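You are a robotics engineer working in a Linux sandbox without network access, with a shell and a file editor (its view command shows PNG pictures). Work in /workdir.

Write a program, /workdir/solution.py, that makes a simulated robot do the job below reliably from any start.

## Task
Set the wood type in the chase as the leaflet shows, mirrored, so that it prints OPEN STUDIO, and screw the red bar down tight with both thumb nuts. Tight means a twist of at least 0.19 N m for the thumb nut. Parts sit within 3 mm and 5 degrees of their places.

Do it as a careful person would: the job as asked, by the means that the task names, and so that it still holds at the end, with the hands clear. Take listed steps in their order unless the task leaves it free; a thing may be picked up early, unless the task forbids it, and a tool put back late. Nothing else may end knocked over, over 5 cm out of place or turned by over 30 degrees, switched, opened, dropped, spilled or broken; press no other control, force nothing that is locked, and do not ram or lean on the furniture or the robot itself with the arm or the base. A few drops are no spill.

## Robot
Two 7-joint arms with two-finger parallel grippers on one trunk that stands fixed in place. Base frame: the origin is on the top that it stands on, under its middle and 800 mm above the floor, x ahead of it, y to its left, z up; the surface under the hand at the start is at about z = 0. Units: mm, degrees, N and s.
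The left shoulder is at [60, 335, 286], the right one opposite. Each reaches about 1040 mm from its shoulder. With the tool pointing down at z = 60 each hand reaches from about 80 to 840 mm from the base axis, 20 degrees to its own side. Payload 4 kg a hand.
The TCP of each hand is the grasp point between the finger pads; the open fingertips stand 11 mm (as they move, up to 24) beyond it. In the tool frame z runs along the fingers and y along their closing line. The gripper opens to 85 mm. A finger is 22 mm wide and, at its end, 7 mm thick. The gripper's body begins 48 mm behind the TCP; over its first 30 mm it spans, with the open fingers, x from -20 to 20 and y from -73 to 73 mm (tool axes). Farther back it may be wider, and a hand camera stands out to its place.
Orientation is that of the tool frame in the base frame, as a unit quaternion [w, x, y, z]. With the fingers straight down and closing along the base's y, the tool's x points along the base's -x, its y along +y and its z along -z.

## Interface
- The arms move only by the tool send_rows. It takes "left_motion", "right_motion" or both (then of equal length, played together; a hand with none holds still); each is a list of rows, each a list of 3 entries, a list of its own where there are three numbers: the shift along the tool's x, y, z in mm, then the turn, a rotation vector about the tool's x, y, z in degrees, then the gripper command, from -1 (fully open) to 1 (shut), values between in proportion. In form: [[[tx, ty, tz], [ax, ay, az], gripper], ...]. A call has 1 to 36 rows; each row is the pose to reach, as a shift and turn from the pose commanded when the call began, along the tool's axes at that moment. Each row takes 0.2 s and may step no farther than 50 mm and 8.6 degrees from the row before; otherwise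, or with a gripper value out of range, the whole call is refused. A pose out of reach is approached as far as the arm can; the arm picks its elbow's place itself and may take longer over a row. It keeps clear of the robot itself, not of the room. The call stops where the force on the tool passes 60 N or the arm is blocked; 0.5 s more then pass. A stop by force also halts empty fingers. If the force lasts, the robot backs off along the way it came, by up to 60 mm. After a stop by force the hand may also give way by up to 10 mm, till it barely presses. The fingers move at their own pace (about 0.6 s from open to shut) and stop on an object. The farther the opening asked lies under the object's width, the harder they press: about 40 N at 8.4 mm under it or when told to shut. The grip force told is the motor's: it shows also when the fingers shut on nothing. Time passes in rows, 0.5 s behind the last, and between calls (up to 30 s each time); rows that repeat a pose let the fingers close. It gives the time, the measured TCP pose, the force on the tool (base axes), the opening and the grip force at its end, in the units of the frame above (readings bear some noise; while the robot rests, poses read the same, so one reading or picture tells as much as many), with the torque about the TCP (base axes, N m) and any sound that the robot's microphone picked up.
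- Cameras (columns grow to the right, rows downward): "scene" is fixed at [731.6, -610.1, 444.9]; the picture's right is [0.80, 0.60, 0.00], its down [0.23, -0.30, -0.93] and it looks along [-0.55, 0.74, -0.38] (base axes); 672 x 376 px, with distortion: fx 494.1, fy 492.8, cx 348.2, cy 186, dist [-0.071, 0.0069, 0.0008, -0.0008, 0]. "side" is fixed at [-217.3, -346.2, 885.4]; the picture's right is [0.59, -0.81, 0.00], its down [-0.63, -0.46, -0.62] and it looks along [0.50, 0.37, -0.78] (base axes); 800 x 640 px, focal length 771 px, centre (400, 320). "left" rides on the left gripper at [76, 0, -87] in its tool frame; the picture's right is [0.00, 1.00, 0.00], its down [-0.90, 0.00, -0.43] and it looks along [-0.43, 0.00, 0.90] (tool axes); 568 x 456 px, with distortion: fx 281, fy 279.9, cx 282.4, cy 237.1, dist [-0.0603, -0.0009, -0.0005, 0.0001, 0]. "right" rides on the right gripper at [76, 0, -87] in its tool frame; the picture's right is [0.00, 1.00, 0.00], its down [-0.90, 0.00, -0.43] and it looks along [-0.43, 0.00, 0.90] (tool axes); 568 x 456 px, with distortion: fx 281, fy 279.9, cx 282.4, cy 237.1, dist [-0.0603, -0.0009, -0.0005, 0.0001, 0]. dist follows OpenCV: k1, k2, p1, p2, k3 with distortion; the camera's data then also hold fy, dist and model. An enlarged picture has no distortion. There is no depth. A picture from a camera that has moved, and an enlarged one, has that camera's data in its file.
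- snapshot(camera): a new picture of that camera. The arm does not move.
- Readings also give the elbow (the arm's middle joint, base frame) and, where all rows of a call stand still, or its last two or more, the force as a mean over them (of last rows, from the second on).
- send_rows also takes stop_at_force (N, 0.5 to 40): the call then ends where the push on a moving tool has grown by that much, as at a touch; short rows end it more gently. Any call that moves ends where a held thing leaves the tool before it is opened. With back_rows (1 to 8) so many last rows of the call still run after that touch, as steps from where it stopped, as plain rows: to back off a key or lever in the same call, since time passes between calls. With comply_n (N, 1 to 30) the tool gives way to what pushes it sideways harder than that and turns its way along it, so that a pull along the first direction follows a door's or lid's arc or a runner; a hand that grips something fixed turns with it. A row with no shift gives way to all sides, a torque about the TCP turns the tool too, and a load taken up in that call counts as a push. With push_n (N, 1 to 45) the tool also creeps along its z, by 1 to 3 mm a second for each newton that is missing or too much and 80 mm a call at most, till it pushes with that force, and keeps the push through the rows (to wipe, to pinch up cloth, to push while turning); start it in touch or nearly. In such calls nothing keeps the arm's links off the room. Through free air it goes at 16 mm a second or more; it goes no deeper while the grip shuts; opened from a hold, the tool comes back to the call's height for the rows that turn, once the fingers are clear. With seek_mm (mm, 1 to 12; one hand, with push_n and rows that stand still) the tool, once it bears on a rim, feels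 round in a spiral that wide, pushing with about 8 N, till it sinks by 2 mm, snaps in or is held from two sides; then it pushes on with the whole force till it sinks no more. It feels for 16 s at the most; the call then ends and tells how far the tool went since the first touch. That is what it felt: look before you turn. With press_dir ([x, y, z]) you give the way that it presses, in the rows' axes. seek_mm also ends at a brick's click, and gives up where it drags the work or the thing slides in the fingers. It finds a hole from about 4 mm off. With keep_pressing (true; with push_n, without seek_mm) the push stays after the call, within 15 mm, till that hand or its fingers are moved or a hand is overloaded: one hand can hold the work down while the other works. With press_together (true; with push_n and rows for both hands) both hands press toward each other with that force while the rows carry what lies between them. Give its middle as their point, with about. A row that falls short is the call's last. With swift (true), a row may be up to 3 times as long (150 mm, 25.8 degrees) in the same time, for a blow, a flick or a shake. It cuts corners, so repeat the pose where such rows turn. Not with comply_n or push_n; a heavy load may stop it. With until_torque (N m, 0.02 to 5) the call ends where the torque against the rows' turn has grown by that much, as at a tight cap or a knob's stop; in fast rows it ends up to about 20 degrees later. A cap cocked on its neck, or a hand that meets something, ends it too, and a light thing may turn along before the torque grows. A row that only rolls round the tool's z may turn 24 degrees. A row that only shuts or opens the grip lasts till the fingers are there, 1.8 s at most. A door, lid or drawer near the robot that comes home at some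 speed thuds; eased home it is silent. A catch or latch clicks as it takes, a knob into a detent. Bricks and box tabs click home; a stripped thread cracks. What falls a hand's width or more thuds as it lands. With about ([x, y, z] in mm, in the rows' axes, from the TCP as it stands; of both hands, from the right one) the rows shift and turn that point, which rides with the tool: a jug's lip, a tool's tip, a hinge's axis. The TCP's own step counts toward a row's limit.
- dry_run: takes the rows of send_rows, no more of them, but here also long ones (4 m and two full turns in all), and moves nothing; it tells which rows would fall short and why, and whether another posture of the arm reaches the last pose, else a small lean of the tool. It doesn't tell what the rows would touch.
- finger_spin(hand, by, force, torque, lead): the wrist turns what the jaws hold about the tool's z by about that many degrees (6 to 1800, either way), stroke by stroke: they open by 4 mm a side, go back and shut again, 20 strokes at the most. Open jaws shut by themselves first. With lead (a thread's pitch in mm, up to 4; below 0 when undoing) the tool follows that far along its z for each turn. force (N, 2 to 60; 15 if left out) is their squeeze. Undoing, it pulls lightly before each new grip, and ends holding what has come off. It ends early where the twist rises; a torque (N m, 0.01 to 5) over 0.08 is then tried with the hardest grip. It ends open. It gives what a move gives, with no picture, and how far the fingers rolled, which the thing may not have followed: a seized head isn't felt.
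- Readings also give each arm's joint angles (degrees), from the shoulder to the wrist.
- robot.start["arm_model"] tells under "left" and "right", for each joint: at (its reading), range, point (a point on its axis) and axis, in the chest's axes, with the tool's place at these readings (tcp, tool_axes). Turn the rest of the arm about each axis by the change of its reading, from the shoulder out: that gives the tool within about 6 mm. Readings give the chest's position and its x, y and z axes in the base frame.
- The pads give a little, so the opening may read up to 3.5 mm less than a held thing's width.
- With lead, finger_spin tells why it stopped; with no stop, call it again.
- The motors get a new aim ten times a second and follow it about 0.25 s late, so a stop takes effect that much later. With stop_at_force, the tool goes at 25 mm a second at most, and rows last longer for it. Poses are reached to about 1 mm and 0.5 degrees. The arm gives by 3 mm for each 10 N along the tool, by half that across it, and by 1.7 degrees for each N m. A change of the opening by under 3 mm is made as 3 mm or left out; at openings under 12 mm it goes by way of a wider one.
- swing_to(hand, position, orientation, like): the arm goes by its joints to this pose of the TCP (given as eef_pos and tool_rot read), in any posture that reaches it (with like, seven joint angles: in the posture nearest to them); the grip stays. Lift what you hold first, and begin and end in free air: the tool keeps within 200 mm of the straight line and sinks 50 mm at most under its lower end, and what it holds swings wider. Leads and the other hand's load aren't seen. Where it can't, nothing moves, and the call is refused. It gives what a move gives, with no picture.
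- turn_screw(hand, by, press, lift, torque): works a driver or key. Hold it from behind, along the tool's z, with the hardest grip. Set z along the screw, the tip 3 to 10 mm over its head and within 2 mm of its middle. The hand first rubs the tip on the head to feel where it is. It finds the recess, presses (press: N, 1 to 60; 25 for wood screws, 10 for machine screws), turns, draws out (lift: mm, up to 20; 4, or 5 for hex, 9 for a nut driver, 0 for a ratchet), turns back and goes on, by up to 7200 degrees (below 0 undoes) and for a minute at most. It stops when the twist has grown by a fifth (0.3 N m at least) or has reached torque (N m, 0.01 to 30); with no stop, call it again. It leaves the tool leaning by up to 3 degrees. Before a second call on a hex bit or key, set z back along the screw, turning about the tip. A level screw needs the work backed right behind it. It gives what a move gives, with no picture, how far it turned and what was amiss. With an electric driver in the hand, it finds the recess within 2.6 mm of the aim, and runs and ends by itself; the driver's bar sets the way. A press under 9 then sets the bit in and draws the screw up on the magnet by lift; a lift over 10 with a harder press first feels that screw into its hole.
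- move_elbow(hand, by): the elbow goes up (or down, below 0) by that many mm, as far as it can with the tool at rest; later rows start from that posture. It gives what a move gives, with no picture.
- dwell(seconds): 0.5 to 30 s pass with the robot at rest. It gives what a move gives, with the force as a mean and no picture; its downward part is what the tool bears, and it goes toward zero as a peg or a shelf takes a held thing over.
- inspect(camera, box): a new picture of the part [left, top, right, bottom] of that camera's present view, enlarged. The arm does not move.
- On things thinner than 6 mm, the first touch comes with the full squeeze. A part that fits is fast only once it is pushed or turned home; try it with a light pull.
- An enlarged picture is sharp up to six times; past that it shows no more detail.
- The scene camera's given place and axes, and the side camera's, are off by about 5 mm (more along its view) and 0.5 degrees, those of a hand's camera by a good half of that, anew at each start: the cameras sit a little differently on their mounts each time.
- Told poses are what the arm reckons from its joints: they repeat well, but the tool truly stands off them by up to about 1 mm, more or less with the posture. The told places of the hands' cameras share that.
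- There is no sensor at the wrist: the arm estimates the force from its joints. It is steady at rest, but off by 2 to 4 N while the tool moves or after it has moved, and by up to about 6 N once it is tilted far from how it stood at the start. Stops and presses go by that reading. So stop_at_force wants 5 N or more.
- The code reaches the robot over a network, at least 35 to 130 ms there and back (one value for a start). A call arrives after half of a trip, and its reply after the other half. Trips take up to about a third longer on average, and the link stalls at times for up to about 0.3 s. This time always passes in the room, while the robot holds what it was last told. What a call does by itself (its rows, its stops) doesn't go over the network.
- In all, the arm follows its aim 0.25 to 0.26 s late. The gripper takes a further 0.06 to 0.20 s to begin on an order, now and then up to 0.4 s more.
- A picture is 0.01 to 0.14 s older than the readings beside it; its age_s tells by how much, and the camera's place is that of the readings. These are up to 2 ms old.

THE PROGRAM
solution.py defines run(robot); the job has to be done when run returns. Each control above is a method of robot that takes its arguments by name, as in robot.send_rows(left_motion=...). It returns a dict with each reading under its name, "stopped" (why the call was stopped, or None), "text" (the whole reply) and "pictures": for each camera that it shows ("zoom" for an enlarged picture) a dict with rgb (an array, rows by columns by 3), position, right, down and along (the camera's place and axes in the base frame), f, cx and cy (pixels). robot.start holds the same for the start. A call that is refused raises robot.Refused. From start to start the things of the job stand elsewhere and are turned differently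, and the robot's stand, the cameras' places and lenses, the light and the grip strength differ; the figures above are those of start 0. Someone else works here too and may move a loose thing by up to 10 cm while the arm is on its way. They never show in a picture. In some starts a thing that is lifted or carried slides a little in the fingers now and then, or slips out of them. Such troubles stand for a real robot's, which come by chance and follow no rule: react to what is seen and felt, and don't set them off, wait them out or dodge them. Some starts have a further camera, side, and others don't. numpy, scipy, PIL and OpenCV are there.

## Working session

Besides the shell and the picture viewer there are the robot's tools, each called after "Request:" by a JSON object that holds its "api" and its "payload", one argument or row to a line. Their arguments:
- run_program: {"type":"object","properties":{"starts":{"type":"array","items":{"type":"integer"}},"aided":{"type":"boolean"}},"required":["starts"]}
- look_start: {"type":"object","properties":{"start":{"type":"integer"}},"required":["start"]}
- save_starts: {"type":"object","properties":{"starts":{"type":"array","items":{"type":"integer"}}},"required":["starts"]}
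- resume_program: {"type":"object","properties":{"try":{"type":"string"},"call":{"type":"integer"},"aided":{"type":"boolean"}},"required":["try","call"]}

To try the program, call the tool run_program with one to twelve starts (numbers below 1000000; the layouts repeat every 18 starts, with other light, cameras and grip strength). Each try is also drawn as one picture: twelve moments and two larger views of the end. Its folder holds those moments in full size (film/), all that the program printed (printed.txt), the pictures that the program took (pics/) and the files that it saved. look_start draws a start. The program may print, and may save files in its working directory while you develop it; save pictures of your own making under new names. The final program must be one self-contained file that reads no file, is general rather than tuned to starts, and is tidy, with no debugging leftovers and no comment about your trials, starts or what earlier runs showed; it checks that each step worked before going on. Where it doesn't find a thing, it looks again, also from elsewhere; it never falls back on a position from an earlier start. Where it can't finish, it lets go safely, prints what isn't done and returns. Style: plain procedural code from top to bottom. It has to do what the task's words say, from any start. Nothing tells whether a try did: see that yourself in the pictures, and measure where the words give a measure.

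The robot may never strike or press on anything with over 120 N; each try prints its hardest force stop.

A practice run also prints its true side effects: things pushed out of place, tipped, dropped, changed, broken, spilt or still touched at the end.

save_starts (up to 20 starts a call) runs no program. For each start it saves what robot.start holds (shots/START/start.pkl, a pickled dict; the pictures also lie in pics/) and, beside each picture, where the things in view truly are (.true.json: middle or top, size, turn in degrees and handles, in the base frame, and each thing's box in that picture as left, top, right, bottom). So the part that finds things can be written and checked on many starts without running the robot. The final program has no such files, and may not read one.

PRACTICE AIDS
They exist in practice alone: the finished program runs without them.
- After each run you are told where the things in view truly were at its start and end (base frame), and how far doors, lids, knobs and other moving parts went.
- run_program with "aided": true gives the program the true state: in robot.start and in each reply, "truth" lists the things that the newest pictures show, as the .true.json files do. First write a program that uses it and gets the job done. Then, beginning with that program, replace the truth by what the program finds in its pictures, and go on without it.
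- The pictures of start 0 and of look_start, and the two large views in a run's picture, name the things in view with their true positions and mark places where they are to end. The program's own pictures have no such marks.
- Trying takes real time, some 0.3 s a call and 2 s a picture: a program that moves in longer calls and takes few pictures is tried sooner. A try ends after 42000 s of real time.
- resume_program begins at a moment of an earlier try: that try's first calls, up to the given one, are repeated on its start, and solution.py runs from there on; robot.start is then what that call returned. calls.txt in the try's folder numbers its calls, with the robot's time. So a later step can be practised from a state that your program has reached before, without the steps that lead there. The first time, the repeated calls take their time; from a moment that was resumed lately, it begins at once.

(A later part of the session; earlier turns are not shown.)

View /workdir/runs/047_start110/film.png

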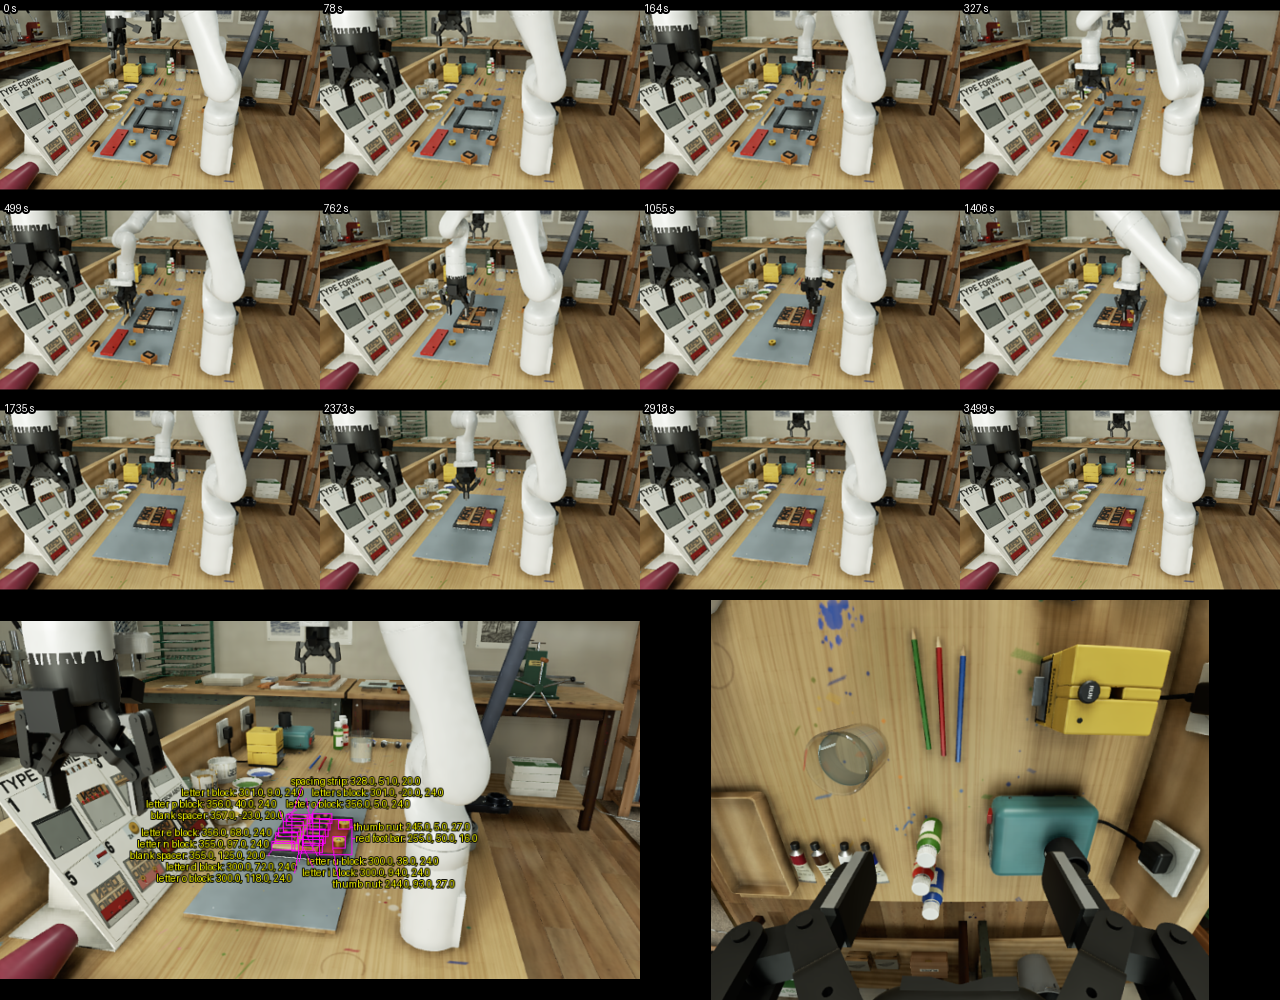

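```bash
cd /workdir && sed -n 1890,2034p solution.py; cat dev/strip.py | head -40; ls runs/047_start110/pics | tail -8
```

```text
    for hand in sorted(HANDS, key=lambda hand: -SIDE[hand] * tool_pose(job, hand)[1, 3]):
        park(job, hand)
    for offset in OFFSETS:
        views = survey(job, offset)
        job["chase"] = job["board"] = find_chase(job, by_hand(views))
        if job["chase"] is None:
            continue
        job["room"] = standing_points(job, views[::4])
        landmarks = find_landmarks(job, by_hand(views))
        close = [view for hand in HANDS for view in circle_round(job, hand, landmarks)]
        for hand in HANDS:
            calibrate(job, hand, views + close, landmarks)
        landmarks = find_landmarks(job, [views + close], [pose for _, pose in landmarks])
        if all(calibrate(job, hand, views + close, landmarks) for hand in HANDS):
            job["chase"] = job["board"] = find_chase(job, [views + close], [job["chase"]])
            if job["chase"] is not None:
                job["eyes"] = [camera(job, view)[:3, 3] for view in views[::4]]
                find_leaflet(job)
                find_parts(job, views, work_cells())
                clear_room(job)
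                return True
    return False


def slack(job, part, slot):
    """The direction in which a part that lies almost in its slot still has to be pushed, and how far; or None."""
    offset, angle = misfit(job, part, slot)
    if slot["kind"] == "nut" or slot["pushes"] > 3 or angle > 12 or abs(offset[1]) > 6 or not -30 < offset[0] < 3:
        return None
    if slot["kind"] == "bar":
        return (-Z, offset[2]) if norm(offset[:2]) < 2.6 and (offset[2] > 1.2 or angle > 1.5) else None
    now, home = (outline(slot["kind"], pose) for pose in (inverse(job["chase"]) @ part["pose"], slot["pose"]))
    for way, allowed in ((X, 1.5), (slot["side"] * Y, 1.1)):
        if (home @ way).min() - (now @ way).min() > allowed + 0.3 * slot["pushes"] and abs(offset[2]) < 1.6:
            return job["chase"][:3, :3] @ way, max(-offset @ way, 0) + 0.4 * slot["pushes"]
    return None


def strays(job, but):
    """The parts that lie in the chase, but in no slot."""
    return [part for part in contents(job) if part is not but and not on_stud(job, part["kind"], part["pose"])
            and not any(sits(job, part, slot) for slot in job["slots"])]


def make_room(job, part, slot):
    """Frees a part that the fingers can't get at: takes a neighbour away, lifts it out by its corners, or drags it.

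    There is no more dragging in the chase once that has gone along.
    """
    points = KDTree(outline(part["kind"], part["pose"]))
    gaps = [np.inf if other is part or other["pose"] is None or over_chase(job, other["pose"])
            else points.query(outline(other["kind"], other["pose"]))[0].min() for other in job["parts"]]
    if plan({**job, "parts": [other for other, gap in zip(job["parts"], gaps) if gap > 45]}, part, slot) is not None:
        for k in np.argsort(gaps):
            if gaps[k] <= 45 and (not examine(job, job["parts"][k]) or move(job, job["parts"][k], None)):
                return
    if part["kind"] not in (*WIDTHS, "spacer") or not move(job, part, None, (15, -15, 30, -30)):
        if not over_chase(job, part["pose"]) or apart(job["chase"], job["board"])[0] < 20:
            drag(job, part)
        job["failed"].clear()


def look_for(job, part, slot):
    """Searches for a lost part: round where it was last; the next time among the parts that it may have been taken
    for, at the clues to it, and then everywhere.
    """
    place, part["place"], offset = part["place"], None, OFFSETS[slot["steps"] % 3]
    if place is not None:
        return search(job, place, 170, offset)
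    for other in sorted(job["parts"], key=lambda other: other["seen"]):
        if other["pose"] is not None and not other["sure"]:
            examine(job, other)
            if part["pose"] is not None:
                return
    clues, tried = [pose for kind, pose in job["clues"] if kind == part["kind"] and plausible(job, kind, pose)], []
    for pose in sorted(clues, key=lambda pose: refuted(job, part["kind"], pose)):
        if len(tried) < 10 and all(apart(pose, other)[0] > 20 for other in tried):
            tried.append(pose)
            part.update(pose=pose, seen=False)
            if examine(job, part) or part["pose"] is not None:
                return
    search(job, np.zeros(3), np.inf, offset)
    slot["steps"] += 3


def advance(job, slot):
    """Looks at the part that belongs in a slot, and does the next thing that it needs. One just lost comes first."""
    just_lost = (part for part in job["parts"] if part["pose"] is None and part["place"] is not None)
    part = next(just_lost, part_for(job, slot))
    if part["pose"] is None:
        return look_for(job, part, slot)
    if not examine(job, part) or finished(job, slot):
        return
    lag, seated = slack(job, part, slot), sits(job, part, slot)
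    if lag is not None:
        slot["pushes"] += 1
        push(job, part, *lag)
    elif seated and (slot["tight"] or slot["kind"] != "nut"):
        slot["done"] = True
    elif on_stud(job, part["kind"], part["pose"]):
        screw(job, part, slot)
    elif strays(job, part):
        stray = strays(job, part)[0]
        if examine(job, stray) and any(stray is other for other in strays(job, part)) and not move(job, stray, None):
            make_room(job, stray, None)
    elif not slot_goals(job, part, slot) and not over_chase(job, part["pose"]):
        reopen(job)
    elif not move(job, part, slot):
        make_room(job, part, slot)


def fill_slots(job):
    """Works on the first unfinished slot till none is left, and tells if so. Takes stock where a slot is slow."""
    while True:
        slot = next((slot for slot in job["slots"] if not finished(job, slot)), None)
        if slot is None or slot["steps"] >= 32:
            return slot is None
        slot["steps"] += 1
        if slot["steps"] % 9 == 0:
            search(job, job["chase"][:3, 3], 120, OFFSETS[slot["steps"] // 9 % 3])
        advance(job, slot)


def run(robot):
    slots = make_slots()
    parts = [{"kind": slot["kind"], "pose": None, "sure": False, "seen": False, "place": None, "faced": [],
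              "misses": 0} for slot in slots]
    job = {"robot": robot, "reading": robot.start, "slots": slots, "parts": parts,
           "chase": None, "board": None, "room": np.zeros((0, 3)), "leaflet": np.zeros((0, 3)), "eyes": [],
           "held": None, "clues": [], "false": [], "failed": [],
           "mounts": {hand: np.eye(4) for hand in HANDS}, "opening": {hand: OPEN for hand in HANDS}}
    job["lenses"] = {hand: inverse(tool_pose(job, hand)) @ camera_pose(robot.start["pictures"][hand]) for hand in HANDS}
    try:
        if prepare(job) and fill_slots(job):
            for part in parts:
                part["sure"] = False
            fill_slots(job)
        for hand in HANDS:
            park(job, hand)
    except robot.Refused as refusal:
        print("A move was refused:", refusal)
        if job["held"] is not None:
            set_down_here(job)
    left = [slot["kind"] for slot in slots if not finished(job, slot)]
    print("Not done: " + ", ".join(left) if left else "The type is set and both nuts are tight.")
# dev/strip.py RUN out i j k ...   (contact sheet of zoom pictures; a-b = range without survey tiles)
import sys,glob,cv2,json,numpy as np
run=sys.argv[1]
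fs=sorted(glob.glob('/workdir/runs/%s/pics/*_zoom.png'%run),key=lambda f:int(f.split('/')[-1].split('_')[0]))
ins=[l.split()[0] for l in open('/workdir/runs/%s/calls.txt'%run) if l.split()[3]=='inspect']
idx=[]
for a in sys.argv[3:]:
    if '-' in a:
        lo,hi=map(int,a.split('-')); idx+=[k for k in range(lo,min(hi+1,len(fs))) if json.load(open(fs[k][:-3]+'json'))['position'][2]<400]
    else: idx.append(int(a))
cols=6 if len(idx)>12 else 4 if len(idx)>6 else 3 if len(idx)>4 else 2; w=1500//cols; h=int(w*.8)
ims=[]
for k in idx:
    im=cv2.resize(cv2.imread(fs[k]),(w,h),interpolation=cv2.INTER_AREA); cv2.putText(im,'#%d c%s'%(k,ins[k] if k<len(ins) else '?'),(3,14),0,.5,(0,255,255),2); ims.append(im)
while len(ims)%cols: ims.append(np.zeros_like(ims[0]))
cv2.imwrite('/workdir/tmp/'+sys.argv[2],np.vstack([np.hstack(ims[i:i+cols]) for i in range(0,len(ims),cols)])); print(len(idx))
993_zoom.json
993_zoom.png
994_zoom.json
994_zoom.png
995_zoom.json
995_zoom.png
998_zoom.json
998_zoom.png
```

```bash
cd /workdir && python3 dev/strip.py 047_start110 a.png 174-188 233-240 283-292 && awk '$2>1500 {c[$4]++} END{for(k in c) print k, c[k]}' runs/047_start110/calls.txt; grep finger_spin runs/047_start110/calls.txt | tail -3; grep -n "^def examine" -A62 solution.py
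```

```text
27
inspect 729
swing_to 11
send_rows 536
move_elbow 29
724 1319.0 s finger_spin
745 1406.4 s finger_spin
767 1485.3 s finger_spin
1292:def examine(job, part):
1293-    """Goes and looks closely at a part. Tells whether it is there."""
1294-    in_chase = over_chase(job, part["pose"])
1295-    height = max(outline(part["kind"], part["pose"])[:, 2].max() - 25, part["pose"][2, 3])
1296-    views = look_down(job, np.r_[part["pose"][:2, 3], height], view_radius(part["kind"]) + 20 * in_chase, long_axis(part))
1297-    part["sure"] = False
1298-    if not views:
1299-        if not part["seen"]:
1300-            refute(job, part)
1301-        return False
1302-    if in_chase:
1303-        follow_chase(job, views)
1304-    for other in known_parts(job):
1305-        if recheck(job, views, other) and other is not part and not over_chase(job, other["pose"]):
1306-            lose(other)
1307-    return in_chase and part["sure"] or recognise(job, views, part)
1308-
1309-
1310-def clear_room(job):
1311-    """Takes out of the room's points those that belong to a part, or lie on two of the survey's sight lines to one."""
1312-    points, blocks = job["room"], [(T, low - 8, high + 8) for T, low, high in solids(job)]
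1313-    ghosts = sum(hidden(eye + (points - eye) * eye[2] / (eye[2] - points[:, 2:]), eye, blocks)
1314-                 & ~hidden(points, eye, blocks) for eye in job["eyes"])
1315-    gaps = np.min([box_distance(apply(inverse(T), points), low, high) for T, low, high in blocks], axis=0)
1316-    job["room"] = points[(ghosts < 2) & (gaps > 6)]
1317-
1318-
1319-def search(job, place, reach, offset):
1320-    """Surveys the work place within a reach of a place again, for the lost parts and for whatever has moved."""
1321-    views = survey(job, offset, place, reach + 110)
1322-    chase = find_chase(job, [views], [job["chase"]])
1323-    if chase is None and len(views_of(job, views, job["chase"][:3, 3], 40, 3)) == 3:
1324-        chase = find_chase(job, [views], least=0.75)
1325-    if chase is not None and max(apart(chase, job["chase"])) > 4:
1326-        move_chase(job, chase)
1327-    for part in known_parts(job):
1328-        if not over_chase(job, part["pose"]) and recheck(job, views, part):
1329-            lose(part)
1330-    cells = np.array([cell for cell in work_cells() if norm(cell[:2] - place[:2]) < reach + 40])
1331-    raised = [cell + (0, 0, z) for cell in cells if over_chase(job, frame(p=cell), 50) for z in (12, 27)]
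1332-    find_parts(job, views, [*cells, *raised])
1333-
1334-
1335-# ---------------------------------------------------------------- the forme
1336-
1337-def make_slot(kind, x, y, side=0, bottom=0):
1338-    """A part's place in the chase's frame, and the side toward which it is packed."""
1339-    return {"kind": kind, "pose": frame(turn(Z, -90), (x, y, bottom + SIZES[kind][2] / 2)), "side": side,
1340-            "done": False, "tight": False, "steps": 0, "pushes": 0}
1341-
1342-
1343-def make_slots():
1344-    """All places in the order of work. A line is packed from both walls, and its third piece closes it."""
1345-    lines = []
1346-    for x, kinds in zip((HEAD - 21, HEAD - 76), LINES):
1347-        widths = np.array([SIZES[kind][0] for kind in kinds])
1348-        middles, spare = np.cumsum(widths) - widths / 2 - widths.sum() / 2, INNER - widths.sum() / 2
1349-        lines.append([make_slot(kinds[k], x, middles[k] + side * spare, side)
1350-                      for k, side in ((0, -1), (1, -1), (5, 1), (4, 1), (3, 1), (2, 0))])
1351-    nuts = [make_slot("nut", x, y, bottom=SIZES["bar"][2]) for x, y, _ in STUDS]
1352-    return [*lines[0], make_slot("strip", HEAD - 48.5, 0), *lines[1], make_slot("bar", STUDS[0, 0] + 11, 0), *nuts]
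1353-
1354-
```

View /workdir/tmp/a.png

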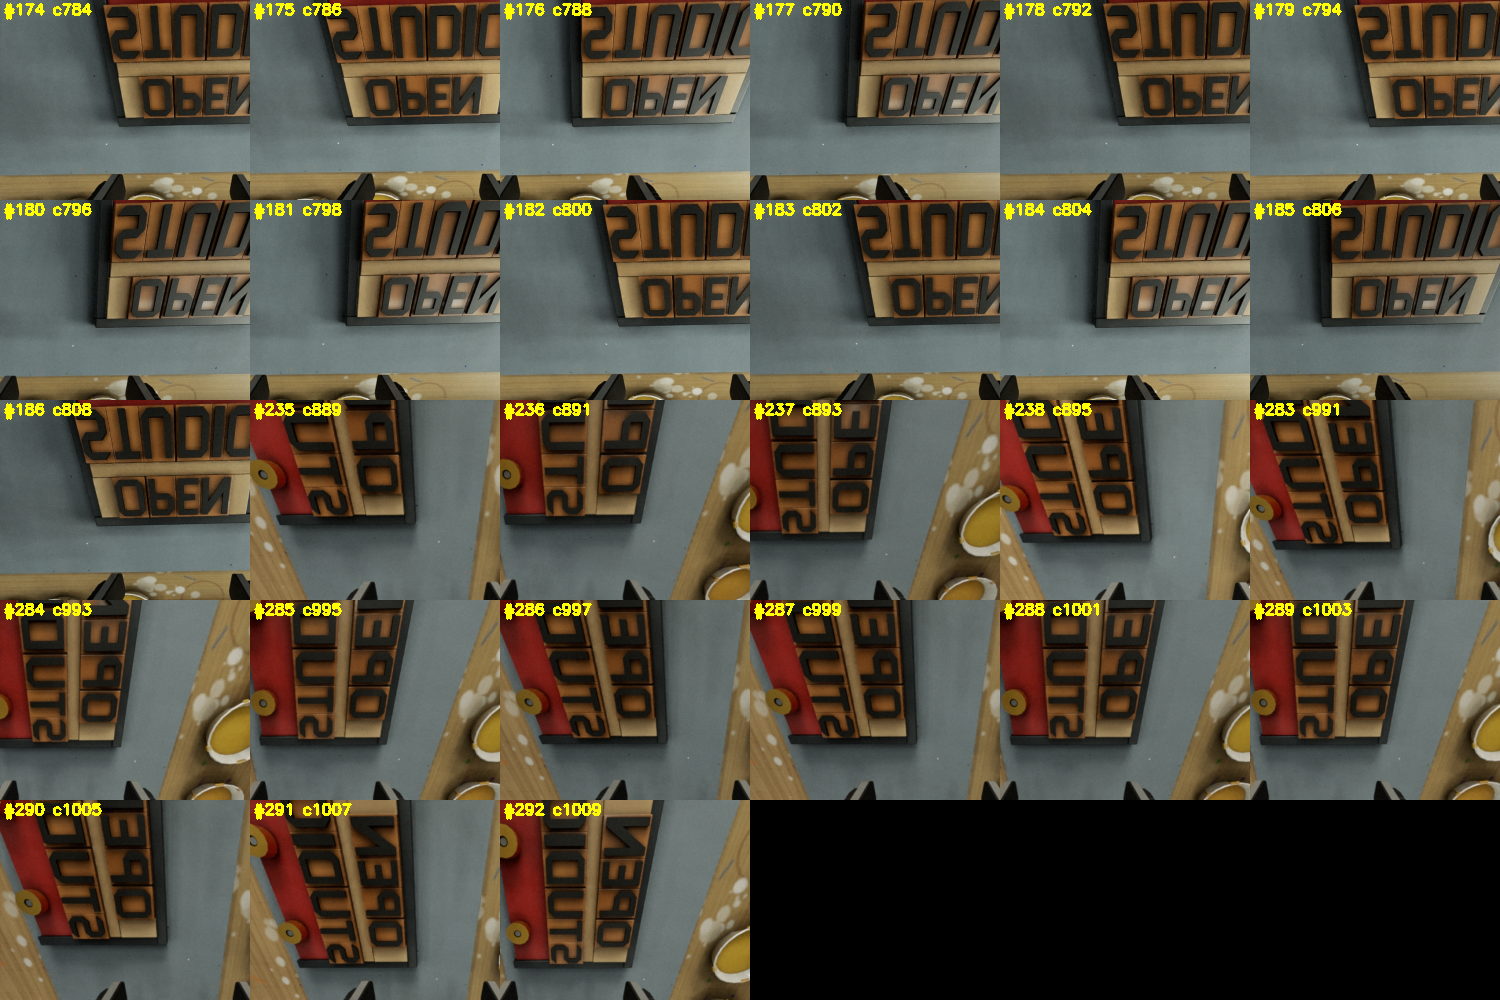

